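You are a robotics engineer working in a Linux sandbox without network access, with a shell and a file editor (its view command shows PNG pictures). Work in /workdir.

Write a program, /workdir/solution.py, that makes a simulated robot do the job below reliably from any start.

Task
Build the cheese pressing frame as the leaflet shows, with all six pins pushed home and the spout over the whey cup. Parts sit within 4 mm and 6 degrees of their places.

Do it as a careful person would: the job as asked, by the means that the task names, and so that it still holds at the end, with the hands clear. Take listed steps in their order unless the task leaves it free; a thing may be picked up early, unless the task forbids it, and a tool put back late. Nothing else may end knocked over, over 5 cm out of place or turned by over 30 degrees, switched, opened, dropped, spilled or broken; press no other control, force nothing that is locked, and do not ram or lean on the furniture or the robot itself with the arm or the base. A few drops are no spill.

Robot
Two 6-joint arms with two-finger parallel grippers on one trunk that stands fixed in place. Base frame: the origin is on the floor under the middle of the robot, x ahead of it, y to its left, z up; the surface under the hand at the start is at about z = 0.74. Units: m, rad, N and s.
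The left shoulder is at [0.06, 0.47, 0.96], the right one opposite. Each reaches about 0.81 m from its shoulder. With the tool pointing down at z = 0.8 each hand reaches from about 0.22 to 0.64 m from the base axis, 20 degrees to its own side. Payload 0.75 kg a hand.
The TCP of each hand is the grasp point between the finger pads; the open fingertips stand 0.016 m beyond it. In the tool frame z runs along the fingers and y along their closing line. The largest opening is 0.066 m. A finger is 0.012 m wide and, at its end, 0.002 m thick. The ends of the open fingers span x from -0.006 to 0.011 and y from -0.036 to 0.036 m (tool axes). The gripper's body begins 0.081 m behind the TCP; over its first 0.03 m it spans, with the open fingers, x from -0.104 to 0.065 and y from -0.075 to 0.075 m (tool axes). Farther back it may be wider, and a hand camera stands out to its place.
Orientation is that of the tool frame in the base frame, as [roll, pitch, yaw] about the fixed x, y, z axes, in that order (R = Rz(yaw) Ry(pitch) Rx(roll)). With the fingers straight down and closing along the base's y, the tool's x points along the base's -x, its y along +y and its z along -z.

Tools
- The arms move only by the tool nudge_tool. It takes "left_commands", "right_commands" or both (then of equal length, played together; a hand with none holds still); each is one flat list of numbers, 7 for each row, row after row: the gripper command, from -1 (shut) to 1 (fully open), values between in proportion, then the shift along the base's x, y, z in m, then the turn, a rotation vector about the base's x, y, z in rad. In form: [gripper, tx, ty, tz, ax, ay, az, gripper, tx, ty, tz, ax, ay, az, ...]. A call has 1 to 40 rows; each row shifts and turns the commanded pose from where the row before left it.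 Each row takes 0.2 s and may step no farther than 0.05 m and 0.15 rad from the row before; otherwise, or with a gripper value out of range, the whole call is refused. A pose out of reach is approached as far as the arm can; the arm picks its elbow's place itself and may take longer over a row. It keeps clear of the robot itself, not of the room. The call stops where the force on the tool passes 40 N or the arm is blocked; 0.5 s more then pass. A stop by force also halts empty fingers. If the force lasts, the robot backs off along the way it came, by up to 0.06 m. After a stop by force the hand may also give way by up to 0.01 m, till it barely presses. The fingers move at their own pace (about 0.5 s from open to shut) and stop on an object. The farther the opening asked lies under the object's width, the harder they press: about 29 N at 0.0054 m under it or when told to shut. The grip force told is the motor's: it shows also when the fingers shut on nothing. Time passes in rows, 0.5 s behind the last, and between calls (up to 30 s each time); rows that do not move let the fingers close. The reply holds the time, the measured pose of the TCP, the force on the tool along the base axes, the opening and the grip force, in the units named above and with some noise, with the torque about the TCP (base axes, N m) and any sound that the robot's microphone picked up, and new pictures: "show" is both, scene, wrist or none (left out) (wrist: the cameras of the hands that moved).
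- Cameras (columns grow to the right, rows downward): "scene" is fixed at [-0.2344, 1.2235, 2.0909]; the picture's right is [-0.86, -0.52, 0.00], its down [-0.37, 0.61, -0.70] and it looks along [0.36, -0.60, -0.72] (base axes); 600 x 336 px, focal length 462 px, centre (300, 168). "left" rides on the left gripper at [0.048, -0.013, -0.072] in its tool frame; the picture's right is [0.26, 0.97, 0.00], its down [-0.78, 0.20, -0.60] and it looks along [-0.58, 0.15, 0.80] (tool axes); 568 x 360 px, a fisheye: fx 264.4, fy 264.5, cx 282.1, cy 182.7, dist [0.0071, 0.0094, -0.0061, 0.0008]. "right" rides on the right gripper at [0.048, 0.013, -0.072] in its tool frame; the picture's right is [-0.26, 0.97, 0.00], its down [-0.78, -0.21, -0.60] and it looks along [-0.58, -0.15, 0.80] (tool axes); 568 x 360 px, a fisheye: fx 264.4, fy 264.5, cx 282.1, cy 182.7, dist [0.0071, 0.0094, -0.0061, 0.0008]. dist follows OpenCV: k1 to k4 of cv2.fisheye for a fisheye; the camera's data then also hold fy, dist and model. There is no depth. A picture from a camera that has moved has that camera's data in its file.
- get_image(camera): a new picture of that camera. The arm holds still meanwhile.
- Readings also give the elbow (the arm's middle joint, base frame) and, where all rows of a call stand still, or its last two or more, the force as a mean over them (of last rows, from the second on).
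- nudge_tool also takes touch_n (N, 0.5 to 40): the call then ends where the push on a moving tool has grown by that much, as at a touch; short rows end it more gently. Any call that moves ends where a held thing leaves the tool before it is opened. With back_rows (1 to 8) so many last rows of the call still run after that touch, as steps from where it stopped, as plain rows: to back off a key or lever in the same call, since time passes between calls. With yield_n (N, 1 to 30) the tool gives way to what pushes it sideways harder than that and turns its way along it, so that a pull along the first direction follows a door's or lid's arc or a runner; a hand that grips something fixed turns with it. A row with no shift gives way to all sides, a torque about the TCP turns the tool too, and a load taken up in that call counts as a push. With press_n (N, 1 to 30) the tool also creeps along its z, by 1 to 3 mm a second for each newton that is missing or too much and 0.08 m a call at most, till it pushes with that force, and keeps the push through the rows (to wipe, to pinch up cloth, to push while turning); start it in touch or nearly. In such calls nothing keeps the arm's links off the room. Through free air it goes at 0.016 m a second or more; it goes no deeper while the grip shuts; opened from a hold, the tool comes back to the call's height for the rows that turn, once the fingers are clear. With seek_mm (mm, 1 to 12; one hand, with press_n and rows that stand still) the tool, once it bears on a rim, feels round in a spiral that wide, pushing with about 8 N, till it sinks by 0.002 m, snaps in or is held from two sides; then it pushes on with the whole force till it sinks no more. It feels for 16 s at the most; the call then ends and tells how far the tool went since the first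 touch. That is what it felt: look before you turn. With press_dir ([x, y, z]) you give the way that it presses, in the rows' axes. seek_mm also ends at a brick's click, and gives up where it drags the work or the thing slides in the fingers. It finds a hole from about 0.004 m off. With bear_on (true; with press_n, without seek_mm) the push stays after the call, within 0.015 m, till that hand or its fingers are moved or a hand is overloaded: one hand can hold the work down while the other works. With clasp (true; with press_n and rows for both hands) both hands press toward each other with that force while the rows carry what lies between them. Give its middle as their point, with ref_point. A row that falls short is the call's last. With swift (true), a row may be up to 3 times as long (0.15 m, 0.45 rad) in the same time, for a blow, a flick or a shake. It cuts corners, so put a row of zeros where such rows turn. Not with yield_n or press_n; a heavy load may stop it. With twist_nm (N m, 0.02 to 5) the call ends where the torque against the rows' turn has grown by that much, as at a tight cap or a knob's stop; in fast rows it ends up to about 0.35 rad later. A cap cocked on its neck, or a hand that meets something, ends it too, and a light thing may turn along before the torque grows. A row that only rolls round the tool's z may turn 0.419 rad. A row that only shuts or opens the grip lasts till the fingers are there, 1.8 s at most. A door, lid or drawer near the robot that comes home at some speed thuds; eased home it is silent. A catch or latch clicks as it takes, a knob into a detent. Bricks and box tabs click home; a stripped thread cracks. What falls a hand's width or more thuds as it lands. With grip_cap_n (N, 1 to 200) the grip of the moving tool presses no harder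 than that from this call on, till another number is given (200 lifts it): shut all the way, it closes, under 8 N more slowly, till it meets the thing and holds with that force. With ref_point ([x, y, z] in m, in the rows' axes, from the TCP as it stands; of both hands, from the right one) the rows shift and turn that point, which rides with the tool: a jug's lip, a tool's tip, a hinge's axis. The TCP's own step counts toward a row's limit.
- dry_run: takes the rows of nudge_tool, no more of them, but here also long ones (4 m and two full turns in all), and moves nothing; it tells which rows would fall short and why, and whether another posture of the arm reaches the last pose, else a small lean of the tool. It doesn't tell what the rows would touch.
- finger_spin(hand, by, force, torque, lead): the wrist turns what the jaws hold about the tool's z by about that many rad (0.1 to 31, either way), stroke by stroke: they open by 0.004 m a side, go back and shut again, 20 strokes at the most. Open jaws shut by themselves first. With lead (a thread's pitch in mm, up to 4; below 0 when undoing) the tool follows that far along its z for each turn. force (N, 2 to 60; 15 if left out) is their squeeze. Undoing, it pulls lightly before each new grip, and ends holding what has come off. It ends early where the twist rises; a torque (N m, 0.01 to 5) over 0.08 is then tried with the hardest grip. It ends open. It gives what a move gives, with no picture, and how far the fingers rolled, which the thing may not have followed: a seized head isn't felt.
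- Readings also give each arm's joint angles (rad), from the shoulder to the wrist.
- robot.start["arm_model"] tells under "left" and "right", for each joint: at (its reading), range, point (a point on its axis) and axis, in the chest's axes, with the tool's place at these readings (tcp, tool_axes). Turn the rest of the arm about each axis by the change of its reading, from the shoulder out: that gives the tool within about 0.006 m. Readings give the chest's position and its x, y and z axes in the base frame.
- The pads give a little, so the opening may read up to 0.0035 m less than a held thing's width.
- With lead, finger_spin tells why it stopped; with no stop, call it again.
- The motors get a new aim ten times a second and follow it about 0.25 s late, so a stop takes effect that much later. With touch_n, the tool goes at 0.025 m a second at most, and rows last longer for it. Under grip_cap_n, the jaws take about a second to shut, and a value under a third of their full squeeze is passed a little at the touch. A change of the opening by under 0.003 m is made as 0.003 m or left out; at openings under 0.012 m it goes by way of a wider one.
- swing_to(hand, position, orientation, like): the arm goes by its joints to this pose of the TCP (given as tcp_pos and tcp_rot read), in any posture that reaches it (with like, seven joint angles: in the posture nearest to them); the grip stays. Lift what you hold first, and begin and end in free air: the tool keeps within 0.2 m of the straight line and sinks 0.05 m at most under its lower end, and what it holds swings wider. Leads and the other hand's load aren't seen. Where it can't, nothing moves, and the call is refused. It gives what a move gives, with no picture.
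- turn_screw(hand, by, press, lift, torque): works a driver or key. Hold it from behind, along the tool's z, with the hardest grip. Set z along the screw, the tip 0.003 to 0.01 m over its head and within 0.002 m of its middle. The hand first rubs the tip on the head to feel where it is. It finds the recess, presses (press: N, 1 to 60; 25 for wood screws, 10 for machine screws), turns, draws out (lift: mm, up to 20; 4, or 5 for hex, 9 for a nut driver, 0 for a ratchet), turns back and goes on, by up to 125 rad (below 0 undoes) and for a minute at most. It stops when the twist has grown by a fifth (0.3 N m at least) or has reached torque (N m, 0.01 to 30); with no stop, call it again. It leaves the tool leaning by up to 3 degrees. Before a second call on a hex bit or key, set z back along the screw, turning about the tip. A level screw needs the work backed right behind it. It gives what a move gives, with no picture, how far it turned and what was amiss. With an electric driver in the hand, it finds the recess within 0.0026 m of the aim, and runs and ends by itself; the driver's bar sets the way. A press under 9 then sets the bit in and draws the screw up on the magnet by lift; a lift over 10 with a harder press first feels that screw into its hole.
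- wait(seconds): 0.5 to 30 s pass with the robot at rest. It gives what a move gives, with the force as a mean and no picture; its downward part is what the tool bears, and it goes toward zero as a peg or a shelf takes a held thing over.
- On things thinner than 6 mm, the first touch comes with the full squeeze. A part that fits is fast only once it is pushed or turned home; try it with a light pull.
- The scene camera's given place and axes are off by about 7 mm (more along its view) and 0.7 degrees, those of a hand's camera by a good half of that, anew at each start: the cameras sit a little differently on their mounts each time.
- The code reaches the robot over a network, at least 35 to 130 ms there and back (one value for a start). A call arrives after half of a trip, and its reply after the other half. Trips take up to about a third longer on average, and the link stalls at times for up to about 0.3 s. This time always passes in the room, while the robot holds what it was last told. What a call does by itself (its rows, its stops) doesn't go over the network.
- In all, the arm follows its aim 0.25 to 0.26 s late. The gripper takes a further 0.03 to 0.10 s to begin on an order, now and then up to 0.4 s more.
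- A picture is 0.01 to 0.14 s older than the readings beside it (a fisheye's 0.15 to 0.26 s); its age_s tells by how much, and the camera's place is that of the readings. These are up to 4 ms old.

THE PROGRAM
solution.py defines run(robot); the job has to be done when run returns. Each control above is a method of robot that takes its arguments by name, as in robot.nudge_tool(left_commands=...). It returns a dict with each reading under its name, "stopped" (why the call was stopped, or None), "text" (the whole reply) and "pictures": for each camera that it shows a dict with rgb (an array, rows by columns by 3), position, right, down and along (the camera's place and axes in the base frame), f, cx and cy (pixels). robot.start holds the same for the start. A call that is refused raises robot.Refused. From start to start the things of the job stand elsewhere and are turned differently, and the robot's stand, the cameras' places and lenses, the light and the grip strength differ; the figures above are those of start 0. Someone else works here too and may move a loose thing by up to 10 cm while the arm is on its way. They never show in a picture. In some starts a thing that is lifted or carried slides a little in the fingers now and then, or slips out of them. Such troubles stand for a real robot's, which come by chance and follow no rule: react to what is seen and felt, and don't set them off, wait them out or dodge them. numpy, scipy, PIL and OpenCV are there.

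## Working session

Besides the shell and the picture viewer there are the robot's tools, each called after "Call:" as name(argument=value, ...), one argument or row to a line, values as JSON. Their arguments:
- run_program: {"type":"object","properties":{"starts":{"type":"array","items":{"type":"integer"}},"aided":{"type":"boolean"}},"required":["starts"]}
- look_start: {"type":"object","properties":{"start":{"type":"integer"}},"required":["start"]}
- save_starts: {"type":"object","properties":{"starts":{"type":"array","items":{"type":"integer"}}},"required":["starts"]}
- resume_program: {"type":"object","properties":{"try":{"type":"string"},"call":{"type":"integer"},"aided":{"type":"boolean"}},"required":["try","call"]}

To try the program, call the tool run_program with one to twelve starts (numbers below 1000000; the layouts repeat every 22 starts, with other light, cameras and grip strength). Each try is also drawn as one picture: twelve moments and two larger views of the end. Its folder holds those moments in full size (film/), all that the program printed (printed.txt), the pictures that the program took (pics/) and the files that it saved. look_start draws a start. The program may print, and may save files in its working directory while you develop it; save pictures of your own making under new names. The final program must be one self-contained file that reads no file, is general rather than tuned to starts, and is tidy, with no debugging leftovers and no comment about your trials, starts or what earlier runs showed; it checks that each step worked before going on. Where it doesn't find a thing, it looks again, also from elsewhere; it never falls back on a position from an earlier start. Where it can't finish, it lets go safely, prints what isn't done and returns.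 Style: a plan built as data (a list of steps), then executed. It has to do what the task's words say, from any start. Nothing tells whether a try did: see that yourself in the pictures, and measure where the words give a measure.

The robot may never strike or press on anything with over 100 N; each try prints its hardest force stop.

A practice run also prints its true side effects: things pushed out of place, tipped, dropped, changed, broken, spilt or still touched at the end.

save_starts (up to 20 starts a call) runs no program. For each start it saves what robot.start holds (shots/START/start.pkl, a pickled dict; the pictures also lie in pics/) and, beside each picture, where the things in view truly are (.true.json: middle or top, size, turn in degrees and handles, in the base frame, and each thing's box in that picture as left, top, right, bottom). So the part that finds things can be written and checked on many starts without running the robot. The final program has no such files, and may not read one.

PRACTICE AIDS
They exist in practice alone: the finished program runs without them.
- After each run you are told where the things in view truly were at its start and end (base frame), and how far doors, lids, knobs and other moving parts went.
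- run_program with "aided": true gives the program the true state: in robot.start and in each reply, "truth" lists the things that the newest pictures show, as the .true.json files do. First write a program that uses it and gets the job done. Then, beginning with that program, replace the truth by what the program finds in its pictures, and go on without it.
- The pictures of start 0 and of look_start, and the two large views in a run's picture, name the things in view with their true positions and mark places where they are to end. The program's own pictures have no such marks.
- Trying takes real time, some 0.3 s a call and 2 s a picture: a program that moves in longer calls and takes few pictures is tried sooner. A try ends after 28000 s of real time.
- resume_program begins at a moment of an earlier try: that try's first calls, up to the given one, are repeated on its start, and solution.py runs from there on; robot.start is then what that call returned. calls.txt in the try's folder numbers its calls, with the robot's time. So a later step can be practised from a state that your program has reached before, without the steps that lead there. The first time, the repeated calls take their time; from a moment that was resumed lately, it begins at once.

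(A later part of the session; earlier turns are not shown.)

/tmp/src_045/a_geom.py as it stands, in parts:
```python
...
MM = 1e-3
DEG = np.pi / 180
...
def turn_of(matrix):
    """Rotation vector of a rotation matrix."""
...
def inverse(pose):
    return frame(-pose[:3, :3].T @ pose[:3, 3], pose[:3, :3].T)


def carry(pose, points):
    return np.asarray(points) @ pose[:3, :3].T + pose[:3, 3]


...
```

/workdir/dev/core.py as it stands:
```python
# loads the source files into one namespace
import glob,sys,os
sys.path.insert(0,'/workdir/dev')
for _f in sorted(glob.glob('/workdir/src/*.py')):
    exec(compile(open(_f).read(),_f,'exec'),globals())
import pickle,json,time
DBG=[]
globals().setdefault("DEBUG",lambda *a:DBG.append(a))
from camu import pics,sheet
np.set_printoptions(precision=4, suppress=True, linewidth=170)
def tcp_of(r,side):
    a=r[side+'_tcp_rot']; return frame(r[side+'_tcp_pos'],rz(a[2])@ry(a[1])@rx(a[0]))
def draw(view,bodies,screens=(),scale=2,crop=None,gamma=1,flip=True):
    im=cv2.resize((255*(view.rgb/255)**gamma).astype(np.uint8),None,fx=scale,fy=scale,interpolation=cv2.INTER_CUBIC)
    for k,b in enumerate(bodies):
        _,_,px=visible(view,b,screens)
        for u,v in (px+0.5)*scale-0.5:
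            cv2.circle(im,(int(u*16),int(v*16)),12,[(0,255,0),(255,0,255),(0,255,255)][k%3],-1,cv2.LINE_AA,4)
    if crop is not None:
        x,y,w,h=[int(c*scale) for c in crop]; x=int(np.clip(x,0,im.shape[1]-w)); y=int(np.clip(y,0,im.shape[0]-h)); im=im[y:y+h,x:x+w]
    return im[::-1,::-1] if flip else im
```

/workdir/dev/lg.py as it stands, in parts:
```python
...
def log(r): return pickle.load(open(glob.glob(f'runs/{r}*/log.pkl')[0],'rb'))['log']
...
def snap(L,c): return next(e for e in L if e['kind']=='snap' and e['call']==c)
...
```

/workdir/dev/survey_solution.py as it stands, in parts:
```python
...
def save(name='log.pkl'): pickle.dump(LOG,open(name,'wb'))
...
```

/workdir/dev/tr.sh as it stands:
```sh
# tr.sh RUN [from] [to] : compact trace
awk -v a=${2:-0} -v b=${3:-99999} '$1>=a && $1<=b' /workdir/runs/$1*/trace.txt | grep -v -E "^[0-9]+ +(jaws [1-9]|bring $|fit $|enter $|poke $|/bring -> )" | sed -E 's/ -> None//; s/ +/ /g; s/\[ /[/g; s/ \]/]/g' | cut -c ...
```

```bash
cd /workdir; cat src/n_lookout.py; bash dev/tr.sh 048 700 770 | cut -c1-220
```

```text
# ---------------------------------------------------------------- looking round

class Hopeless(Exception):
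    """The job cannot be finished."""


class Lookout:
    """Takes pictures and keeps the belief up with them."""

    BASE_GUESSES = [(0.42, 0.1), (0.42, -0.03), (0.42, 0.22), (0.54, 0.1), (0.33, 0.1), (0.5, -0.15), (0.5, 0.3)]
    SWEEP = {"left": [(0.6, 0.17), (0.64, 0.42), (0.48, 0.56), (0.3, 0.52), (0.4, 0.34), (0.27, 0.17)],
             "right": [(0.58, -0.1), (0.66, -0.33), (0.52, -0.48), (0.3, -0.46), (0.42, -0.27), (0.28, -0.13)]}

    def __init__(self, robot):
        self.robot, self.belief = robot, Belief(robot.start)
        self.hands = {side: Hand(robot, self.belief, side) for side in SIDES}

    def use(self, side):
        """This hand, with the other one out of its way unless that holds something."""
        if not self.belief.held(other_side(side)):
            self.hands[other_side(side)].park()
        return self.hands[side]

    def look(self, side, lax=False, slacks=None, doubted=None):
        """Takes a picture, and returns for each known thing whether it showed (None if it was out of sight).

        A doubted thing has to compete anew with the missing ones for its place.
        """
        belief, limb = self.belief, self.belief.limbs[side]
        shot = Shot(belief, side, self.robot.get_image(camera=side)["pictures"][side])
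        if limb.anchors < 3 and limb.gap > 0.9 * MAX_GAP:
            shot.calibrate()
        if limb.anchors < 2:
            bases = belief.of_kind("base")
            shot.discover(["base"], 0.5)
            limb.anchors += bool(shot.track(bases[0]) if bases else belief.of_kind("base"))
            if limb.anchors < 2:
                return {}
        limb.anchors += 1
        seen = shot.track_all(slacks or {})
        for thing, shown in seen.items():
            sure = thing.fitted or thing.holder or thing.kind == "base" or thing.kind in FIXED and thing.sightings > 2
            if shown is False and not sure and shot.well_placed(thing.pose, thing.shape):
                thing.lost = True
        shot.map_table()
        if doubted:
            doubted.lost = True
        shot.discover(KINDS, *((0.58, 0.7) if lax else ()))
        if doubted and doubted.lost:
            doubted.lost = belief.occupied(doubted.kind, doubted.pose)
        belief.lay_pins()
        return seen

    def inspect(self, side, target, distance, within, tried=None, axis=EZ, **options):
        """Looks at a point, from a new direction if eyes that were tried are listed. Returns what look() does, if it can."""
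        hand = self.use(side)
        for joints in viewpoints(self.belief, side, target, distance, within, tried or (), axis):
            try:
                hand.travel(joints)
            except Setback:
                continue
            if hand.opening < MAX_GAP and not self.belief.held(side):
                hand.jaws(MAX_GAP)
            if tried is not None:
                tried.append(self.belief.camera(side)[:3, 3])
            return self.look(side, **options)
        return {}

    def nearer(self, point):
        """The side whose arm is free and nearer to a point."""
        return min(SIDES, key=lambda side: np.linalg.norm(self.belief.limbs[side].chain.shoulder - point) + bool(self.belief.held(side)))

    def survey(self):
        """Ties each arm to the base plate, and sweeps the table with it."""
        belief = self.belief
        for side in SIDES:
            tried = []
            for guess in self.BASE_GUESSES:
                bases = belief.of_kind("base")
                self.inspect(side, carry(bases[0].pose, [-0.02, 0, 0.02]) if bases else np.array([*guess, TABLE]), 0.36, 25, tried)
                if belief.limbs[side].anchors >= 2:
                    break
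            else:
                raise Hopeless("the base plate is not to be seen")
            for place in self.SWEEP[side]:
                self.inspect(side, np.array([*place, TABLE]), 0.34, 22)
        for _ in range(2):
            belief.table.outline(belief.known())
            self.follow_hints()
            self.confirm()
            for kind in KINDS:
                self.find(kind)
        belief.table.outline(belief.known())
        for pin in belief.of_kind("pin"):
            self.gauge(pin)

    def gauge(self, pin):
        """Looks from both sides at a pin that leans on something, since its height is hard to tell from above."""
        if abs(pin.pose[2, 0]) > 0.07 or pin.pose[2, 3] > TABLE + 10 * MM:
            self.belief.loosen(pin, KINDS["pin"].doubt(4 * MM))
            for sign in (1, -1):
                self.inspect(self.nearer(pin.pose[:3, 3]), pin.pose[:3, 3], 0.17, 20, axis=unit(sign * pin.pose[:3, 1] + 1.2 * EZ))

    def study(self, shape, pose, tried=None, **options):
        """Looks at a shape from above, with the nearer hand."""
        centre = carry(pose, shape.ball[0])
        return self.inspect(self.nearer(centre), centre, 0.2 + shape.ball[1], 25, tried, **options)

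    def confirm(self):
        """Looks again at each thing that has seldom shown, and gives it up if it does not show now."""
        for thing in self.belief.things:
            if thing.sightings < 3 and not thing.lost:
                thing.lost = not self.study(thing.shape, thing.pose).get(thing)

    def follow_hints(self, lax=False):
        """Looks closer at what earlier pictures seemed to show of the missing things."""
        belief, tried = self.belief, []
        for _ in range(10):
            belief.hints = [hint for hint in belief.hints if belief.missing(hint.kind.name) and not belief.occupied(hint.kind.name, hint.pose)]
            if not belief.hints:
                return
            hint = max(belief.hints, key=lambda hint: hint.merit)
            belief.hints.remove(hint)
            self.study(hint.kind.shape, hint.pose, tried, lax=lax)

    def find(self, kind, everywhere=True):
        """Searches for the missing things of a kind: round where they were, among their look-alikes, and all over the table."""
        belief, tried = self.belief, []
        places = [(thing.pose[:2, 3] + shift, None) for shift in ((0, 0), (0.07, 0), (-0.07, 0), (0, 0.08), (0, -0.08))
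                  for thing in belief.things if thing.kind == kind and thing.lost]
        for _ in range(2 * everywhere):
            places += [(carry(thing.pose, thing.shape.ball[0])[:2], thing) for thing in belief.known() if self.may_be(thing, kind)]
            places += [(place + belief.rng.uniform(-0.06, 0.06, 2), None) for side in SIDES for place in self.SWEEP[side]]
        for count, (place, doubted) in enumerate(places):
            if not belief.missing(kind):
                break
            target, lax = np.array([*place, TABLE]), count > 13 and not doubted
            self.inspect(self.nearer(target), target, 0.3, 22, tried, lax=lax, doubted=doubted)
            self.follow_hints(lax)

    @staticmethod
    def may_be(thing, kind):
        """Whether a loose thing looks enough like another kind to have been taken for the wrong one."""
        return KINDS[thing.kind].colour == KINDS[kind].colour and not (thing.kind in (kind, *FIXED) or thing.fitted or thing.holder)
700 glide err[-1. -0.2 -0.6 0. -0.1 -0.1]
701 push 0.7N err[0.1 0. 0.7 0.1 0. 0.]
704 glide err[0.6 0.4 -1.5 -0.4 -0.2 0.]
705 look l 1 dtool [0.1 0. 0.1]
705 ==== STEP lever call 705
705 next_move lever -> move lever 0.9 
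705 take lever left c0.0+0.7 w11 gap31 z[0 -68 -73] x[0 -73 68] at[0 39 15] [45.6 49.1 74.]
707 travel_to err[0.5 -1. -0.5 0.2 0. -0.1]
709 look l 1 dtool [-0.2 -0.3 0.4]
711 glide err[0.8 1.5 0.2 -0.3 0.1 0.]
712 look l 1 dtool [-0.3 0.5 0.3]
713 glide err[-1. 0.7 -0.2 0.2 0.1 0.1]
714 steer err[-0. 0.8 0.6 0.2 0.2 0.2]
715 steer err[0.9 -2.4 1.4 0.2 -0.2 0.2]
716 jaws 0.0m 9.6
717 glide err[-1.2 0.4 -2.5 -0.3 0. -0.1]
718 look l 1 held:True dtool [-0. 0. -0.3] dheld [1.2 0. -1.3 0.7 0.8 0.]
720 travel_to err[1.8 0.3 1.3 -0.1 0. 0.]
721 look l 10 held:True dtool [-0.2 0.9 -0.1] dheld [-2.6 0.2 2.5 -0.5 -6.7 0.1]
722 travel_to err[-2.1 2.1 1.2 0.1 0.1 -0.2]
723 look l 10 held:True dtool [-0.2 0.7 0.1] dheld [0. 0. 0.1 -0.1 -0.4 -0.]
724 glide err[-0.1 -0.4 0.6 -0.1 -0.1 0.4]
725 look l 8 held:True dtool [-0.1 0.3 0.] dheld [-0.1 0. 0. 0. 0. -0.]
726 steer err[-0.2 -0.8 3.5 -0.2 -0.7 0.2]
727 steer err[0.1 -0.1 1.1 -0.6 -1. 0.]
728 steer err[-2.5 0.3 -5.3 -0.6 -0.8 -0.1]
729 steer err[-0.1 0.2 -1.4 -0.8 -1.2 -0.]
730 push 0.4N err[1.1 -0.3 4.7 -0.4 -0.5 0.1]
731 push 2.4N err[0.6 0.3 1.3 -0.1 0. 0.3]
732 push 2.5N err[0.5 -0.3 1.4 -0.4 0.1 0.2]
732 slide 17.5m -> 22.1m 
733 look l 10 held:True dtool [-0.2 0.4 -0.] dheld [0.3 -0. -0.1 0. 0.5 0.]
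735 glide err[1.3 0.3 3.7 -0. -0.4 0.3]
736 look l 8 held:True dtool [-0. 0. -0.1] dheld [0.1 -0. -0.1 0.1 0.2 0.]
737 steer err[-0.2 -0.8 1.3 -0.2 -0.9 0.3]
738 steer err[0. -0.3 0.4 -0.5 -1.2 0.1]
739 steer err[-0.8 -0.1 -1.1 -0.5 -1.1 0.2]
740 steer err[-0.4 -0.2 -0.7 -0.5 -1.3 0.2]
741 push 0.4N err[0.3 -0.3 -3.1 0.1 0.1 -0.3]
741 slide 17.5m -> 14.2m 
742 look l 11 held:True dtool [0.2 0.4 -0.2] dheld [0.1 0. 0. -0. -0.1 0.]
743 glide err[1.3 -1. 2.8 -0.2 -0.2 -0.3]
744 look l 11 held:True dtool [-0.1 -0. -0.] dheld [-0.1 -0. 0. -0. -0.1 -0.]
745 steer err[0.1 -0.4 2.8 -0.2 -0.7 -0.4]
746 steer err[0. -0.5 3.1 -0.4 -1. -0.4]
747 steer err[-0.2 -1.9 4.8 -1.1 -1.3 -0.4]
748 steer err[-0.3 -0.6 2.2 -1.3 -1.5 -0.4]
749 push 0.4N err[0.9 1.7 5.3 -0.5 -0.7 0.4]
750 push 2.3N err[0.8 2. 1.2 -0.1 -0.3 0.2]
751 push 2.5N err[1.1 2. 2.7 -0.6 -0.2 0.2]
751 slide 4.3m -> 6.4m 
752 look l 10 held:True dtool [-0.3 0.2 0.4] dheld [17.5 -0.1 -7.6 0.6 25.9 -0.]
753 push 1.5N err[3.1 2.2 4.9 -0.1 -0.9 0.5]
754 push 3.4N err[1.8 3. 1.5 0.1 -0.6 0.1]
755 push 6.4N err[-0.8 7.5 -4.5 1.6 0.4 -0.3]
756 push 4.6N err[-0.4 7.2 -11.6 1.8 0.9 0.1]
756 slide -1.0m -> -12.6m 
758 glide !! Setback('the left arm cannot reach')
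758 /fit !! Setback('the left arm cannot reach')
758 SETBACK the left arm cannot reach
758 ==== STEP lever call 758
758 next_move lever -> move lever 1.1 
758 take lever left c0.0+0.7 w11 gap31 z[0 -68 -73] x[0 73 -68] at[0 34 19] [53.1 6.8 91.7]
758 travel_to !! Setback('the left arm has no free route')
758 /take !! Setback('the left arm has no free route')
758 SETBACK the left arm has no free route
758 ==== STEP lever call 758
758 next_move lever -> move lever 1.1 
758 take lever left c0.0+0.7 w11 gap31 z[0 -68 -73] x[0 73 -68] at[0 34 19] [53.1 6.8 91.7]
758 travel_to !! Setback('the left arm has no free route')
758 /take !! Setback('the left arm has no free route')
758 SETBACK the left arm has no free route
758 ==== STEP lever call 758
758 next_move lever -> move lever 1.1 
758 take lever left c0.0+0.7 w11 gap31 z[0 -68 -73] x[0 73 -68] at[0 34 19] [53.1 6.8 91.7]
758 travel_to !! Setback('the left arm has no free route')
758 /take !! Setback('the left arm has no free route')
758 SETBACK the left arm has no free route
758 ==== STEP lever call 758
758 next_move lever -> move lever 1.1 
758 take lever left c0.0+0.7 w11 gap31 z[0 -68 -73] x[0 73 -68] at[0 34 19] [53.1 6.8 91.7]
758 travel_to !! Setback('the left arm has no free route')
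758 /take !! Setback('the left arm has no free route')
758 SETBACK the left arm has no free route
758 ==== STEP lever call 758
758 next_move lever -> move lever 1.1 
758 take lever left c0.0+0.7 w11 gap31 z[0 -68 -73] x[0 73 -68] at[0 34 19] [53.1 6.8 91.7]
758 travel_to !! Setback('the left arm has no free route')
758 /take !! Setback('the left arm has no free route')
758 SETBACK the left arm has no free route
758 ==== STEP lever call 758
758 next_move lever -> move lever 1.1 
758 take lever left c0.0+0.7 w11 gap31 z[0 -68 -73] x[0 73 -68] at[0 34 19] [53.1 6.8 91.7]
758 travel_to !! Setback('the left arm has no free route')
758 /take !! Setback('the left arm has no free route')
758 SETBACK the left arm has no free route
758 ==== STEP lever call 758
758 next_move lever -> move lever 1.1 
758 take lever left c0.0+0.7 w11 gap31 z[0 -68 -73] x[0 73 -68] at[0 34 19] [53.1 6.8 91.7]
758 travel_to !! Setback('the left arm has no free route')
758 /take !! Setback('the left arm has no free route')
758 SETBACK the left arm has no free route
758 ==== STEP lever call 758
758 next_move lever -> move lever 1.1 
758 take lever left c0.0+0.7 w11 gap31 z[0 -68 -73] x[0 73 -68] at[0 34 19] [53.1 6.8 91.7]
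758 travel_to !! Setback('the left arm has no free route')
758 /take !! Setback('the left arm has no free route')
758 SETBACK the left arm has no free route
```

```bash
cd /workdir; cat dev/lg.py | head -90; python dev/lg.py 048 725 733 744 752 both; ls runs/048*/ runs/048*/film | head -40
```

```text
from core import *
import glob,zlib,types
os.chdir('/workdir')
def log(r): return pickle.load(open(glob.glob(f'runs/{r}*/log.pkl')[0],'rb'))['log']
def pic(L,c):
    p=dict(next(e for e in L if e['kind']=='get_image' and e['call']==c)['pic']); p['rgb']=cv2.imdecode(p['rgb'],1); return p
def snap(L,c): return next(e for e in L if e['kind']=='snap' and e['call']==c)
def overlay(L,c,scale=1,crop=None,lines=True,focus=None,size=(240,180),gamma=0.85):
    s=snap(L,c); v=View(pic(L,c)); v.pose=s['camera']
    B=[Body(SHAPES[k],p) for k,p,r,h in s['things']]; H=[Body(finger_shape(g),t) for t,g in s['tools'].values()]
    if focus is not None:
        k,p,*_=next((t for t in s['things'] if t[3]),None) if focus[0]=='held' else min((t for t in s['things'] if t[0]==focus[0]),key=lambda t:np.linalg.norm(t[1][:3,3]-v.pose[:3,3]))
        px=v.project(carry(p,np.array(focus[1])*MM)); crop=(px[0]-size[0]/2,px[1]-size[1]/2,*size)
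    return np.ascontiguousarray(draw(v,B+H if lines else [],B+H,scale=scale,crop=crop,gamma=gamma))
def belief_at(L,c):
    g={}; exec(open('dev/tail.py').read().split('def brief')[0],globals())
    st=dict(L[0]['start']); st['pictures']={s:dict(rgb=np.zeros((8,8,3)),f=1,cx=0,cy=0,position=[0,0,0],right=EX,down=EY,along=EZ) for s in SIDES}
    shop=Workshop(types.SimpleNamespace(start=st)); unpack(shop,snap(L,c)['before'] if not isinstance(c,bytes) else c); return shop
if __name__=='__main__':
    # lg.py RUN calls... [s=scale] [raw] [f=kind:x,y,z] [w=W,H]
    L=log(sys.argv[1]); o=dict(a.split('=') for a in sys.argv[2:] if '=' in a); C=[int(a) for a in sys.argv[2:] if a.isdigit()]
    f=o.get('f'); f=f and (f.split(':')[0].replace('_',' '),eval(f.split(':')[1]) if ':' in f else (0,0,0))
    ims=[overlay(L,c,float(o.get('s',2 if f else 1)),lines=l,focus=f,size=eval(o.get('w','240,180'))) for l in ((False,) if 'raw' in sys.argv else (False,True) if 'both' in sys.argv else (True,)) for c in C]
    sheet(ims,'v/a.png',int(o.get('c',min(len(ims),len(C) if 'both' in sys.argv and len(C)>1 else 3 if f else 2))),C*2)
def shop_at(r,c):
    d=pickle.load(open(glob.glob(f'runs/{r}*/log.pkl')[0],'rb')); return belief_at(d['log'],d['ck'][c])
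runs/048_start89/:
calls.txt
film
film.png
log.pkl
pics
printed.txt
solution.py
trace.txt

runs/048_start89/film:
00_1353s.png
01_1353s.png
02_1353s.png
03_1425s.png
04_1425s.png
05_1425s.png
06_1425s.png
07_1425s.png
08_1425s.png
09_1469s.png
10_1469s.png
11_1469s.png
```

View /workdir/v/a.png

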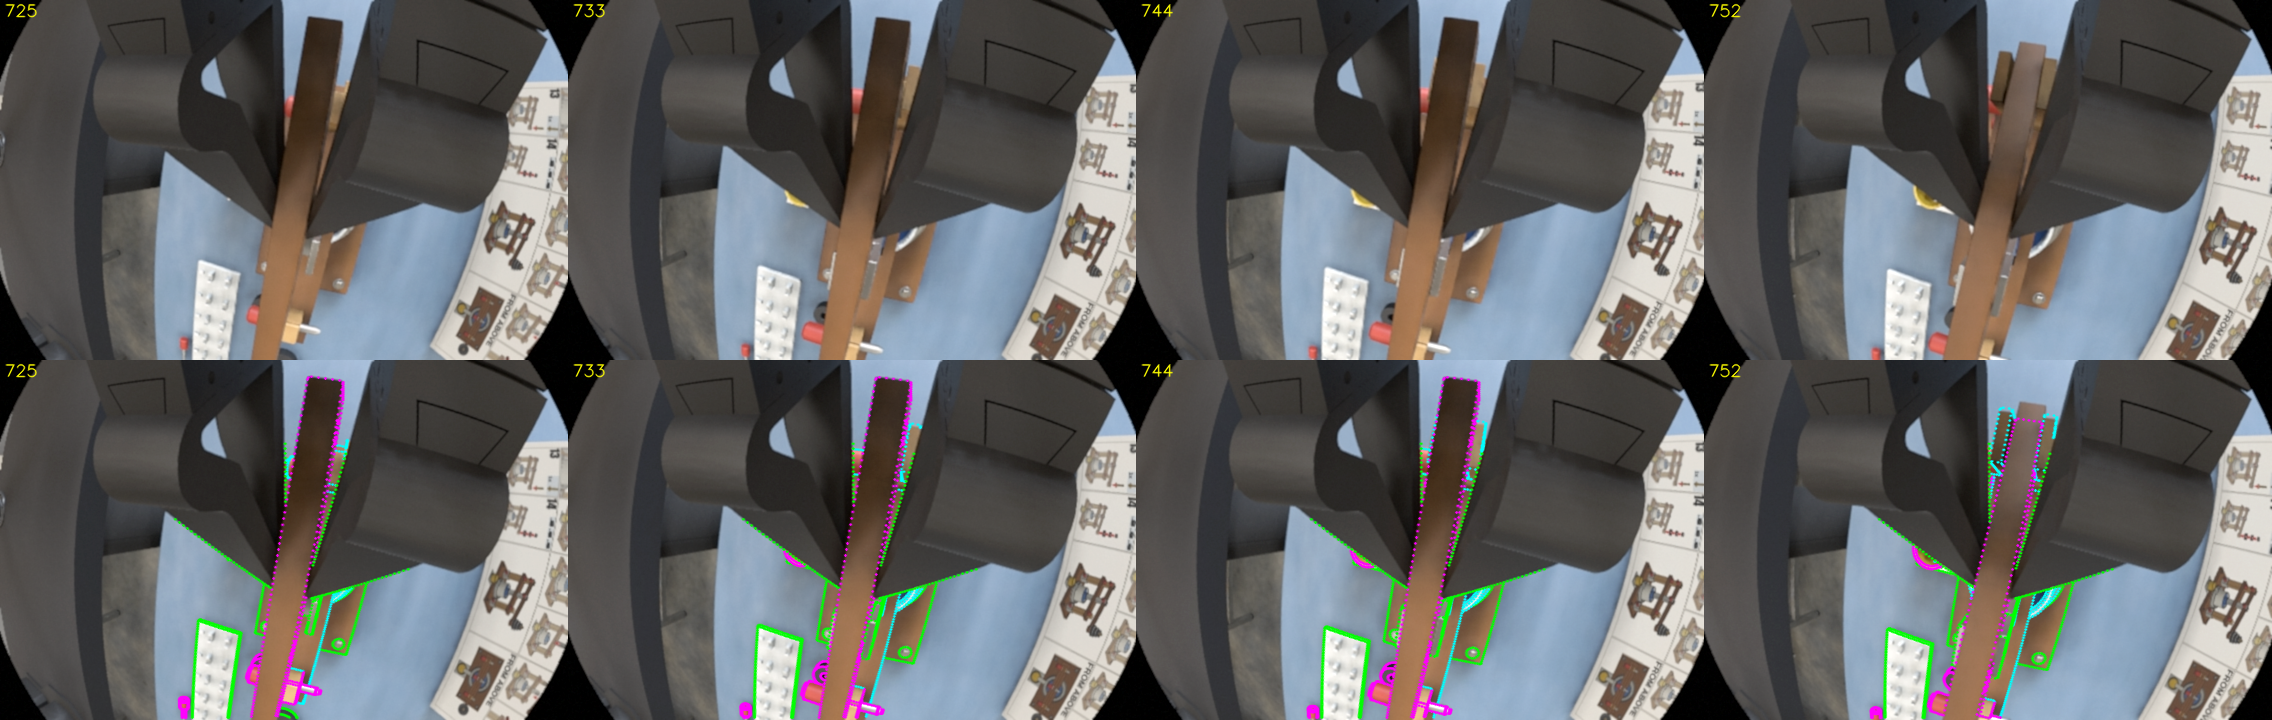

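```bash
cd /workdir; sed -n 715,760p runs/048_start89/calls.txt | cut -c1-90 | awk 'NR%3==0'; python - <<'E'
from PIL import Image
import glob
f=sorted(glob.glob('runs/048_start89/film/*'))
print(Image.open(f[3]).size)
ims=[Image.open(x) for x in (f[3],f[9])]
W,H=ims[0].size
o=Image.new('RGB',(W*2,H))
for i,m in enumerate(ims): o.paste(m,(i*W,0))
o.save('v/b.png')
E
python dev/lg.py 048 718 721 723 both; cat src/e_parts.py | sed -n 1,163p
```

```text
717 1412.7 s nudge_tool
720 1422.7 s nudge_tool
723 1425.5 s get_image
726 1429.2 s nudge_tool
729 1433.0 s nudge_tool
732 1437.3 s nudge_tool
735 1441.0 s nudge_tool
738 1444.3 s nudge_tool
741 1447.9 s nudge_tool
744 1449.9 s get_image
747 1453.7 s nudge_tool
750 1457.7 s nudge_tool
753 1462.3 s nudge_tool
756 1466.5 s nudge_tool
(640, 400)


# ---------------------------------------------------------------- the parts, each in its frame as assembled

def holes(shape, half, z, radius=4.2, y=0.0):
    for sign in (1, -1):
        shape.circle((sign * half, y, z), EX, radius)


def fork(shape, half, z0, z1, hole):
    for sign in (1, -1):
        shape.box((half - 6.05) / 2, half, z0, z1, x=sign * (half + 6.05) / 2)
    holes(shape, half, hole)


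def base_shape():
    shape = Shape(3)
    shape.box(64.5, 119.5, 0, 20)
    for y in (85, -85):
        shape.prism((16.5, 16.5, 20, 0, y), (16.5, 16.5, 56, 0, y))
        shape.square(13.3, 13.3, 56, y=y)
        holes(shape, 16.5, 42, 4.5, y)
        for sign in (1, -1):
            shape.solid(1.6, 16.5, 20, 56, sign * 14.9, y)
            shape.solid(16.5, 1.6, 20, 56, 0, y + sign * 14.9)
            shape.circle((sign * 50, y / 85 * 105, 21), EZ, 7.8)
            shape.disc(20, 25.5, 5, x=sign * 50, y=y / 85 * 105, ends=(False, False), sides=False)
    shape.disc(20, 26, 54.1, 51.3, sides=False)
    shape.box(31.5, 30, 0, 3, x=-95.8)
    shape.disc(3, 9, 24.3, 22.4, x=-96.7, sides=False)
    return shape


def post_shape(tall):
    shape = Shape()
    for x, y, _ in shape.square(12.3, 12.3, 0.2):
        shape.line((x, y, 0), (x * 1.05, y * 1.05, 12))
        shape.line((x * 1.05, y * 1.05, 12), (x * 1.05, y * 1.05, 114.8))
    shape.square(12.9, 12.9, 114.8)
    shape.solid(12.3, 12.3, 0, 12)
    shape.solid(12.9, 12.9, 12, 114.8)
    holes(shape, 12.9, 22)
    holes(shape, 10.6, 142.2)
    shape.box(10.6, 10.6, 114.8, 168.5 if tall else 151.6)
    if tall:
        fork(shape, 10.6, 168.5, 194.6, 180.6)
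    else:
        shape.square(10.1, 10.1, 154.8)
        shape.solid(10.1, 10.1, 151, 154.8)
    return shape


def bar_shape():
    shape = Shape()
    shape.prism((18.9, 109.6, 0.2), (18.9, 109.6, 17.6))
    start = -109.6
    for y, half in ((-85, 11.5), (0, 10.45), (85, 11.5)):
        shape.prism((half, half, 0.2, 0, y), (half, half, 17.6, 0, y))
        for sign in (1, -1):
            shape.solid((18.9 - half) / 2, half + 1, 0.2, 17.6, sign * (18.9 + half) / 2, y)
        shape.solid(18.9, (y - half - start) / 2, 0.2, 17.6, y=(y - half + start) / 2)
        start = y + half
    shape.solid(18.9, (109.6 - start) / 2, 0.2, 17.6, y=(109.6 + start) / 2)
    return shape


def plunger_shape():
    shape = Shape()
    shape.box(9.4, 9.4, 0.1, 93)
    fork(shape, 9.7, 93, 118.8, 104)
    return shape


def lever_shape():
    shape = Shape()
    shape.box(5.4, 117.4, 0, 20.6, y=-17.6)
    shape.disc(0, 20.6, 16, 5.4, y=-150.2)
    for y in (0, 85):
        holes(shape, 5.4, 10.8, y=y)
    return shape


def pin_shape():
    shape = Shape(1.5)
    shape.tube((-19.4, 0, 0), (0, 0, 0), 7.9)
    shape.tube((-21.9, 0, 0), (-19.4, 0, 0), 5.4, ends=(True, False), sides=False)
    shape.tube((0, 0, 0), (36.5, 0, 0), 3.05, ends=(False, True))
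    shape.outline((36.5, 0, 0), (40, 0, 0), 3.05, 1.4)
    shape.tube((36.5, 0, 0), (40, 0, 0), 1.4, ends=(False, True), sides=False)
    return shape


def dish_shape():
    shape = Shape(3)
    shape.disc(0, 19.4, 50, 46.4, ends=(False, True))
    shape.circle((0, 0, 0), EZ, 50)
    shape.disc(0, 4, 47, ends=(False, False), sides=False)
    shape.disc(4, 8.2, 41.2, 39.3, ends=(False, True), sides=False)
    for y in (7.7, -7.7):
        shape.line((-47, y, 28), (-86, y, 28))
        shape.line((-50, y, 20), (-86, y, 20))
        shape.line((-86, y, 20), (-86, y, 28))
        shape.solid(19.5, 0.8, 20, 28, -66.5, y * 0.9)
    shape.line((-86, -7.7, 21), (-86, 7.7, 21))
    shape.solid(19.5, 7.7, 20, 22, -66.5)
    return shape


def round_shape(spacing, *discs):
    """Stacked discs (bottom, top, radius, bore); a negative bore marks a filling, of which only the top shows."""
    shape = Shape(spacing)
    for z0, z1, radius, bore in discs:
        shape.disc(z0, z1, radius, max(bore, 0), ends=(bore >= 0, True), sides=bore >= 0)
    return shape


def rack_shape():
    shape = Shape(3)
    shape.box(34.9, 150.4, 0, 6)
    shape.disc(6, 29.5, 11, 6, y=-131.2, ends=(False, True))
    for y in 134.2 - 43.3 * np.arange(6):
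        for x, half_y, top in ((22.2, 7, 27), (-7, 7, 27), (-26, 3, 16)):
            shape.solid(2.5, half_y, 6, top, x, y)
    return shape


def leaflet_shape():
    shape = Shape(6)
    corners = [(0, 210, 3), (0, -210, 3), (148, -210, 260), (148, 210, 260)]
    for k in range(4):
        shape.line(corners[k - 1], corners[k])
    shape.hull([(x + 1, y, z) for x, y, z in corners] + [(185, 210, 0), (185, -210, 0)])
    return shape


def robot_shape():
    """What an arm keeps clear of, seen from its shoulder: its pillar, and the beam that carries both arms."""
    shape = Shape(50)
    shape.disc(-220, 40, 95)
    shape.box(102, 125, -300, -50)
    shape.box(128, 1000, -300, -117)
    return shape


def block_shape(half_x, half_y, top, x, y):
    shape = Shape(20)
    shape.box(half_x, half_y, 0, top, x=x, y=y)
    return shape


SHAPES = {
    "neighbour": block_shape(200, 150, 280, 200, -150), "steadying hand": block_shape(90, 140, 220, 0, -160),
    "robot": robot_shape(), "leaflet": leaflet_shape(), "base": base_shape(), "pin rest": rack_shape(),
    "tall post": post_shape(True), "short post": post_shape(False), "guide bar": bar_shape(),
    "plunger": plunger_shape(), "lever": lever_shape(), "pin": pin_shape(), "dish": dish_shape(),
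    "cup": round_shape(2, (0, 31.2, 21.7, 18.3), (0, 3, 18.3, -1)),
    "mould": round_shape(3, (0, 59.9, 38.1, 34.3), (0, 41.9, 34.3, -1)),
    "follower": round_shape(2, (0, 7.2, 33.4, 0), (7.2, 30, 15.7, 0)),
    "peg": round_shape(1.5, (0, 15.2, 5.1, 0), (15.2, 19, 14.8, 0), (19, 80.5, 5.2, 0)),
    "large weight": round_shape(2, (0, 16, 27, 6.2)), "middling weight": round_shape(2, (0, 16, 22, 6.2)),
    "small weight": round_shape(2, (0, 16, 17, 6.2)),
}
FIXED = ("base", "pin rest")
```

View /workdir/v/b.png

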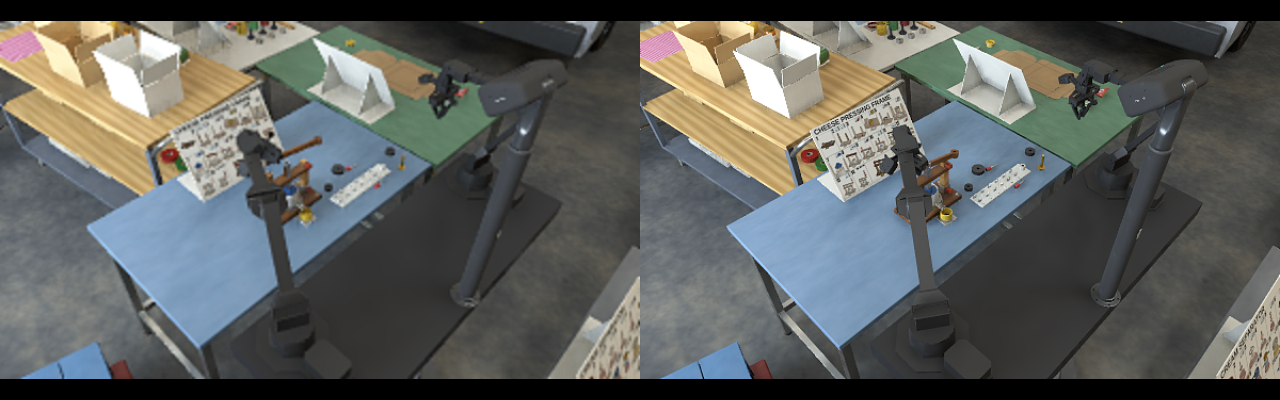

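View /workdir/v/a.png

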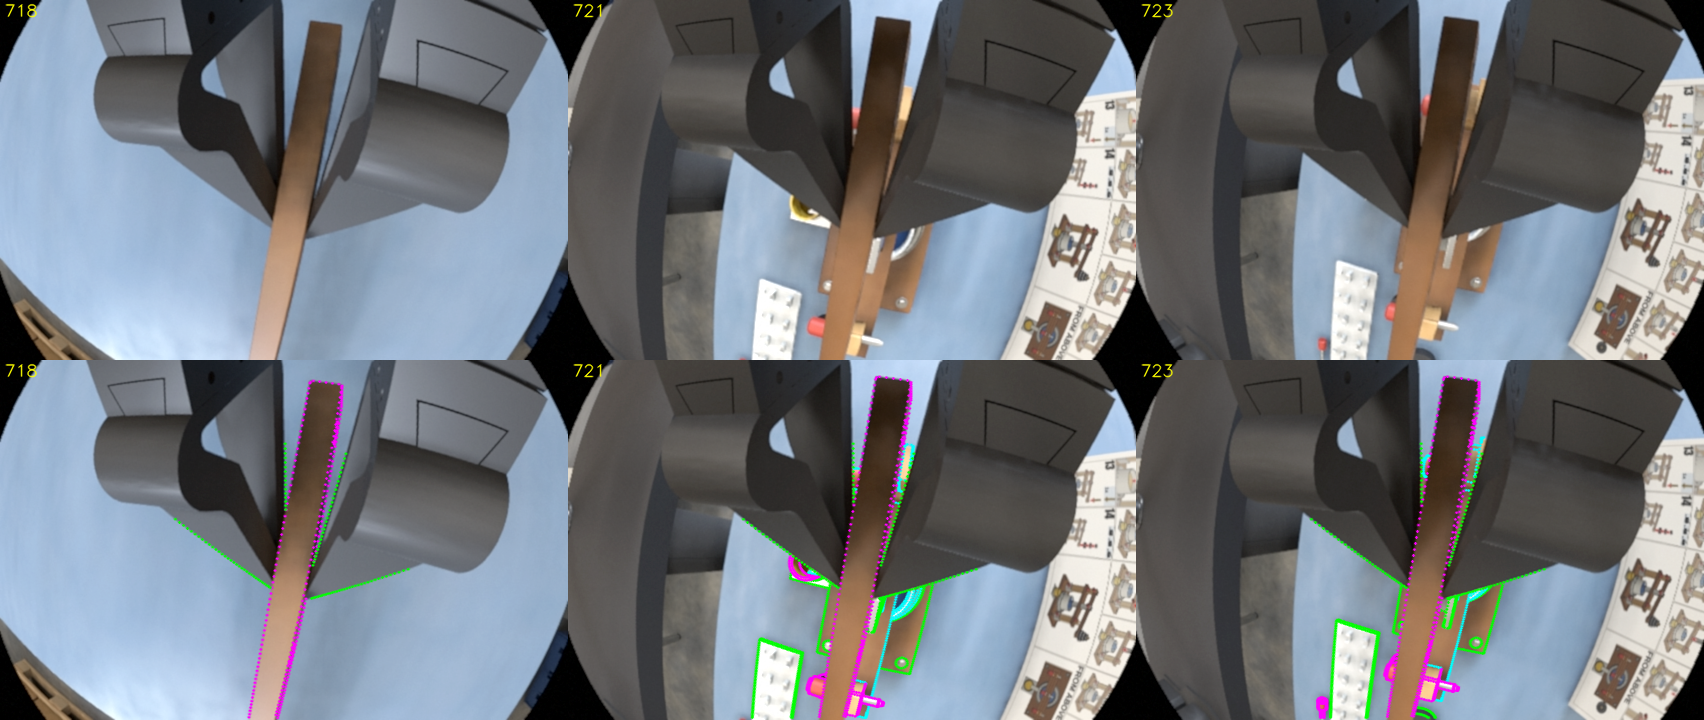

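```bash
cd /workdir/dev; cat > t.py <<'E'
from lg import *
L=log('048')
for c in (718,721,723,725,733,736,742,744,752):
    s=snap(L,c); 
    th={k:p for k,p,r,h in s['things']}
    lev=th['lever']; 
    if c==718: continue
    pl=th['plunger']; tp=th['tall post']
    t=s['tools']['left'][0]
    a=carry(inverse(pl)@lev,np.array([0,0,0.])*MM)/MM; b=carry(inverse(tp)@lev,np.array([0,85,0.])*MM)/MM
    print(c,'tool',np.round(t[:3,3]/MM,1),'lev@plunger',np.round(a,1),'lev@post',np.round(b,1),'lev rot',np.round(turn_of(lev[:3,:3])/DEG,1),'pl rot',np.round(turn_of(pl[:3,:3])/DEG,1),np.round(pl[:3,3]/MM,1),'tp',np.round(turn_of(tp[:3,:3])/DEG,1))
for e in L:
    if e.get('call',0)>=738 and e['kind'] not in('snap','get_image','trace') and 'call' in e:
        print({k:(np.round(v,4).tolist() if isinstance(v,(list,np.ndarray)) and k!='truth' and len(v)<8 else None) for k,v in e.get('reply',e).items() if k in('left_tcp_pos','left_wrist_force')},e['call'],e['kind'],list(e.keys()) if e['call']==738 else '')
E
python t.py; cat tail.py
```

```text
721 tool [ 533.5   92.5 1004.2] lev@plunger [  1.8  -5.6 142.4] lev@post [  2.8  -7.6 241.2] lev rot [14.8  0.4  0.1] pl rot [-0.6 -0.4  0.9] [532.3  59.1 837.4] tp [-0.5 -0.7  0.3]
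723 tool [ 529.5   96.  1003.2] lev@plunger [ -1.9  -4.7 145.9] lev@post [ -1.3  -4.4 235.6] lev rot [8.6 0.3 0.4] pl rot [-0.5 -0.5  0.9] [532.3  59.1 837.5] tp [-0.4 -0.7  0.3]
725 tool [528.6  98.8 999.6] lev@plunger [ -2.2  -2.1 142.5] lev@post [ -2.6  -1.7 231.6] lev rot [8.1 0.1 1. ] pl rot [-0.6 -0.5  1. ] [532.5  59.2 837.6] tp [-0.4 -0.7  0.3]
733 tool [531.7 100.6 973.9] lev@plunger [  0.5  -0.4 117.1] lev@post [  0.3   0.2 205.1] lev rot [7.1 0.2 0.7] pl rot [-0.6 -0.5  1.1] [532.5  59.2 837.9] tp [-0.4 -0.7  0.3]
736 tool [ 529.5   99.9 1002.5] lev@plunger [ -1.1  -1.3 145.3] lev@post [ -1.7  -0.5 234.1] lev rot [ 7.7 -0.3  0.9] pl rot [-0.7 -0.6  1.2] [532.6  59.2 837.9] tp [-0.4 -0.7  0.3]
742 tool [531.2 101.2 966. ] lev@plunger [ -0.6   0.3 108.6] lev@post [  0.    0.4 197.9] lev rot [8.  0.2 0.2] pl rot [-0.8 -0.5  1.4] [532.6  59.2 838. ] tp [-0.6 -0.7  0.5]
744 tool [532.7  99.2 974.1] lev@plunger [  0.8  -2.1 116.6] lev@post [  1.4  -1.2 205.8] lev rot [ 7.7 -0.1  0.4] pl rot [-0.8 -0.4  1.4] [532.6  59.1 838.2] tp [-0.5 -0.7  0.5]
752 tool [532.6 102.3 959.5] lev@plunger [  1.3  -7.3 119.9] lev@post [  0.1  -9.8 169.9] lev rot [-19.   -0.8   1.6] pl rot [-0.9 -0.3  1.4] [532.5  59.1 838.1] tp [-0.4 -0.7  0.5]
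{} 738 nudge_tool ['kind', 'rt', 'call', 'kw', 'r']
{} 738 drive ['kind', 'side', 'q0', 'centre0', 'aim', 'n', 'ways', 'q1', 'centre1', 'bias', 'call']
{} 738 say ['kind', 'call', 'text']
{} 739 nudge_tool 
{} 739 drive 
{} 739 say 
{} 740 nudge_tool 
{} 740 drive 
{} 740 say 
{} 741 nudge_tool 
{} 741 drive 
{} 741 say 
{} 741 say 
{} 742 say 
{} 742 say 
{} 743 nudge_tool 
{} 743 drive 
{} 743 say 
{} 744 say 
{} 745 nudge_tool 
{} 745 drive 
{} 745 say 
{} 746 nudge_tool 
{} 746 drive 
{} 746 say 
{} 747 nudge_tool 
{} 747 drive 
{} 747 say 
{} 748 nudge_tool 
{} 748 drive 
{} 748 say 
{} 749 nudge_tool 
{} 749 drive 
{} 749 say 
{} 750 nudge_tool 
{} 750 drive 
{} 750 say 
{} 751 nudge_tool 
{} 751 drive 
{} 751 say 
{} 751 say 
{} 752 say 
{} 753 nudge_tool 
{} 753 drive 
{} 753 say 
{} 754 nudge_tool 
{} 754 drive 
{} 754 say 
{} 755 nudge_tool 
{} 755 drive 
{} 755 say 
{} 756 nudge_tool 
{} 756 drive 
{} 756 say 
{} 756 say 
{} 757 nudge_tool 
{} 757 drive 
{} 758 nudge_tool 
{} 758 say 
{} 758 say 
{} 758 say 
{} 758 say 
{} 758 say 
{} 758 say 
{} 758 say 
{} 758 say 
{} 758 say 
{} 758 say 
{} 758 say 
{} 758 say 
{} 758 say 
{} 758 say 
{} 758 say 
{} 758 say 
{} 758 say 
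{} 758 say 
{} 758 say 
{} 758 say 
{} 758 say 
{} 758 say 
{} 758 say 
{} 758 say 
{} 758 say 
{} 758 say 
{} 758 say 
{} 758 say 
{} 758 say 
{} 758 say 
{} 758 say 
{} 758 say 
{} 758 say 
{} 758 say 
{} 758 say 
{} 758 say 
{} 758 say 
{} 758 say 
{} 758 say 
{} 758 say 
{} 758 say 
{} 758 say 
{} 758 say 
{} 758 say 
{} 758 say 
{} 758 say 
{} 758 say 
{} 758 say 
{} 758 say 
{} 758 say 
{} 758 say 
{} 758 say 


# ======== development wrapper
import pickle, time, zlib, base64, traceback, io, copy
np.set_printoptions(precision=1, suppress=True, linewidth=200)
LOG = []; CK = {}; STATE = dict(calls=0, depth=0, rt=0.0, pics=0)
def say(*a): LOG.append(dict(kind='say', call=STATE['calls'], text=' ' * STATE['depth'] + ' '.join(map(str, a))))
class Spy:
    def __init__(s, robot): s.robot = robot; s.start = robot.start; s.Refused = robot.Refused
    def __getattr__(s, name):
        f = getattr(s.robot, name)
        def g(**kw):
            t = time.time(); r = f(**kw); STATE['rt'] += time.time() - t; STATE['calls'] += 1
            e = dict(kind=name, rt=time.time() - t, call=STATE['calls'], kw=kw, r={k: v for k, v in r.items() if k not in ('pictures',) and (k != 'text' or r.get('stopped') or len(kw) > 1)})
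            if name == 'get_image':
                p = dict(r['pictures'][kw['camera']]); p['rgb'] = cv2.imencode('.png', np.ascontiguousarray(p['rgb']))[1]; e['pic'] = p; STATE['pics'] += 1
            LOG.append(e); return r
        return g
def pack(shop):
    b = shop.belief
    d = dict(cov=b.cov, limbs={s: {k: v for k, v in vars(l).items() if k != 'chain'} for s, l in b.limbs.items()},
             things=[{**vars(t), 'grip': t.grip and vars(t.grip)} for t in b.things], seen=np.packbits(b.table.seen), bare=np.packbits(b.table.bare),
             hands={s: {k: v for k, v in vars(h).items() if k not in ('robot', 'belief', 'limb')} for s, h in shop.hands.items()},
             parts={k: b.things.index(t) for k, t in shop.parts.items()}, calls=STATE['calls'], fresh=1, top=b.table.top, beyond=b.table.beyond and b.table.beyond[0].pose)
    return zlib.compress(pickle.dumps(d))
def unpack(shop, blob):
    d = pickle.loads(zlib.decompress(blob)); b = shop.belief; b.cov = d['cov']
    for s in SIDES: vars(b.limbs[s]).update(d['limbs'][s]); vars(shop.hands[s]).update({k: v for k, v in d['hands'][s].items() if k != 'play' or d.get('fresh')})
    b.things = []
    for t in d['things']:
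        x = Thing(t['kind'], t['pose'], t['slot']); vars(x).update(t); x.grip = t['grip'] and Grip(**t['grip']); b.things.append(x)
    for k in ('seen', 'bare'): setattr(b.table, k, np.unpackbits(d[k])[:b.table.seen.size].reshape(b.table.seen.shape).astype(bool))
    if b.of_kind('base'): b.table.place_fixtures(b.of_kind('base')[0].pose[:3, 3]); b.table.outline(b.known()); b.table.top, b.table.beyond = (d['top'], [Body(SHAPES['neighbour'], d['beyond'])]) if d.get('top') is not None else (b.table.top, b.table.beyond)
    shop.parts = {k: b.things[i] for k, i in d['parts'].items()}; STATE['calls'] = d['calls']
def brief(x):
    if isinstance(x, (Thing, Step)): return x.kind
    if isinstance(x, Mouth): return '@' + x.mate
    if isinstance(x, Hold): return f'{x.side} c{x.cost:.1f}+{x.grip.cost:.1f} w{x.grip.width*1e3:.0f} gap{x.gap*1e3:.0f} z{np.round(x.grip.tool[:3,2]*100).astype(int)} x{np.round(x.grip.tool[:3,0]*100).astype(int)} at{np.round(x.grip.tool[:3,3]*1e3).astype(int)}' + ' MK' * x.grip.makeshift
    if isinstance(x, Berth): return str(x.pose[:3, 3] * 100)
    if isinstance(x, Move): return 'NO MOVE' if x.pick is None else f'move {x.thing.kind} {x.cost:.1f}' + (' via ' + brief(x.spot) if x.spot else '')
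    if isinstance(x, dict): return ' '.join(t.kind.replace(' ', '')[:6] + '-' * (not v) for t, v in x.items() if v is not None)
    if isinstance(x, (float, np.floating)): return f'{x*1e3:.1f}m' if abs(x) < 0.1 else f'{x:.2f}'
    if isinstance(x, np.ndarray): return str(x * 100) if x.shape == (3,) else ''
    if isinstance(x, (list, tuple)): return '(' + ' '.join(map(brief, x)) + ')' if isinstance(x, tuple) else ''
    return str(x)
def traced(cls, name, extra=None, pre=False):
    f = getattr(cls, name)
    def g(self, *a, **k):
        head = name + ' ' + ' '.join(map(brief, a if name in ('take', 'put', 'next_move', 'jaws') else a[2:3] if name == 'slide' else ()))
        if pre: say(head); head = '/' + name
        STATE['depth'] += 1
        try: r = f(self, *a, **k)
        except Exception as e:
            STATE['depth'] -= 1; say(head, '!!', repr(e)[:150]); raise
        STATE['depth'] -= 1
        if pre is None and STATE['depth'] > 1: return r
        if not pre or r is not None or extra: say(head, '->', brief(r), extra(self, *a) if extra else '')
        return r
    setattr(cls, name, g)
_look = Lookout.look
def look(self, side, *a, **k):
    b = self.belief; n = [t for t in b.things if not t.lost]; before = pack(self) if KEEP_LOOKS else None; held = b.held(side); h0 = held and held.pose; t0 = b.limbs[side].tool()
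    r = _look(self, side, *a, **k)
    LOG.append(dict(kind='snap', call=STATE['calls'], side=side, before=before, camera=b.camera(side), tools={s: (l.tool(), l.gap) for s, l in b.limbs.items()},
                    things=[(t.kind, b.pose(t), r.get(t), t.holder) for t in b.things if not t.lost]))
    say('look', side[0], sum(v is True for v in r.values()), *['-' + t.kind for t, v in r.items() if v is False], *([f'held:{r.get(held)}'] if held else []), *['NEW ' + t.kind for t in b.things if not t.lost and t not in n], *['LOST ' + t.kind for t in n if t.lost],
        'dtool', step_to(t0, b.limbs[side].tool())[:3] * 1e3, *(['dheld', step_to(h0, held.pose) * [1e3, 1e3, 1e3, 57, 57, 57]] if held else []))
    return r
Lookout.look = look
_drive = Hand.drive
def drive(self, rows, ways=None):
    e = dict(kind='drive', side=self.side, q0=self.limb.joints.copy(), centre0=self.bias.copy(), aim=self.aim.copy(), n=len(rows), ways=ways)
    _drive(self, rows, ways); e.update(q1=self.limb.joints.copy(), centre1=self.bias + e['aim'] - self.aim, bias=self.bias.copy(), call=STATE['calls']); LOG.append(e)
Hand.drive = drive
def lastF(s):
    r = next(e for e in LOG[::-1] if e['kind'] == 'nudge_tool')['r']; return f"F{np.array(r[s + '_wrist_force'])}"
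def err(self, goal, point=None, *a):
    t = self.limb.tool(); point = goal[:3, 3] if not isinstance(point, np.ndarray) else point
    return f"err{leverage(goal[:3, 3], point) @ step_to(goal, t) * [1e3, 1e3, 1e3, 57, 57, 57]}"
def seated(self, thing, step, *a):
    if thing.holder: return ''
    st = self.seat(step); c = thing.shape.ball[0]; d = step_to(st.pose, thing.pose)
    return f"off{(carry(thing.pose, c) - carry(st.pose, c)) * 1e3} rot{d[3:] * 57} h{self.height(thing, step) * 1e3:.1f}"
for _n in ('take', 'put', 'bring', 'survey', 'enter'): traced(Workshop, _n, pre=True)
traced(Workshop, 'review', lambda s, h, t, st, *a: seated(s, t, st))
for _n in ('fit',): traced(Workshop, _n, pre=True)
for _n in ('next_move',): traced(Workshop, _n)
traced(Workshop, 'steady', pre=True); traced(Workshop, 'hold_up', pre=True); traced(Workshop, 'lower', pre=True); traced(Hand, 'slide'); traced(Workshop, 'poke', pre=True)
traced(Hand, 'push', lambda s, g, f: f'{np.linalg.norm(f):.1f}N ' + err(s, g))
traced(Hand, 'jaws', lambda s, *a: f'{s.limb.gap*1e3:.1f}')
for _n in ('steer', 'glide', 'travel_to'): traced(Hand, _n, err)
traced(Hand, 'seek', lambda s, *a: ' '.join(l[:90] for l in LOG[-1]['r']['text'].split('\n') if 'touch' in l or 'stopped' in l))
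_advance = Workshop.advance
class Until(Exception): pass
def advance(self, step):
    if UNTIL in self.parts: raise Until
    CK[STATE['calls']] = pack(self); say('==== STEP', step.name, 'call', STATE['calls']); STEPLOG.append(f"{step.name.replace(' ', '')[:9]}@{STATE['calls']}")
    try: _advance(self, step); STATE['noway'] = 0
    except Setback as e:
        say('SETBACK', e); STATE['noway'] = STATE.get('noway', 0) + 1 if 'no way' in str(e) else 0
        if STATE['noway'] >= 2: print(step.name, e); raise Until
        raise
Workshop.advance = advance; STEPLOG = []
def run(robot):
    t0 = time.time(); spy = Spy(robot)
    if RESUME:
        pictures = dict(robot.start.get('pictures') or {})
        for s in SIDES: pictures[s] = dict(rgb=np.zeros((8, 8, 3)), f=1, cx=0, cy=0, position=[0, 0, 0], right=EX, down=EY, along=EZ)
        spy.start = {**START, 'pictures': pictures}
    LOG.append(dict(kind='start', start={k: v for k, v in spy.start.items() if k != 'pictures'}))
    shop = Workshop(spy)
    try:
        if RESUME: unpack(shop, base64.b64decode(RESUME))
        else: shop.prepare()
        try: shop.work(); CK[STATE['calls']] = pack(shop); say('==== RECHECK'); STEPLOG.append(f"recheck@{STATE['calls']}"); shop.recheck()
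        except Hopeless as e: print('HOPELESS', e)
        CK[STATE['calls']] = pack(shop); shop.withdraw()
    except Until: pass
    except Exception:
        print(traceback.format_exc()[-500:])
    CK[STATE['calls']] = pack(shop)
    print(f"calls {STATE['calls']} pics {STATE['pics']} real {time.time() - t0:.0f} s, in calls {STATE['rt']:.0f} s; {' '.join(STEPLOG)}")
    pickle.dump(dict(log=LOG, ck=CK), open('log.pkl', 'wb'))
    open('trace.txt', 'w').write(''.join(f"{e['call']} {e['text']}\n" for e in LOG if e['kind'] == 'say'))
Workshop.TRIES = 10
```

```bash
cd /workdir; python dev/lg.py 048 736 742 744 752 raw s=3 f=plunger:0,0,118 w=200,200 c=4; cp v/a.png v/b.png;  python dev/lg.py 048 736 742 744 752 s=3 f=plunger:0,0,118 w=200,200 c=4
```

```text
(no output)
```

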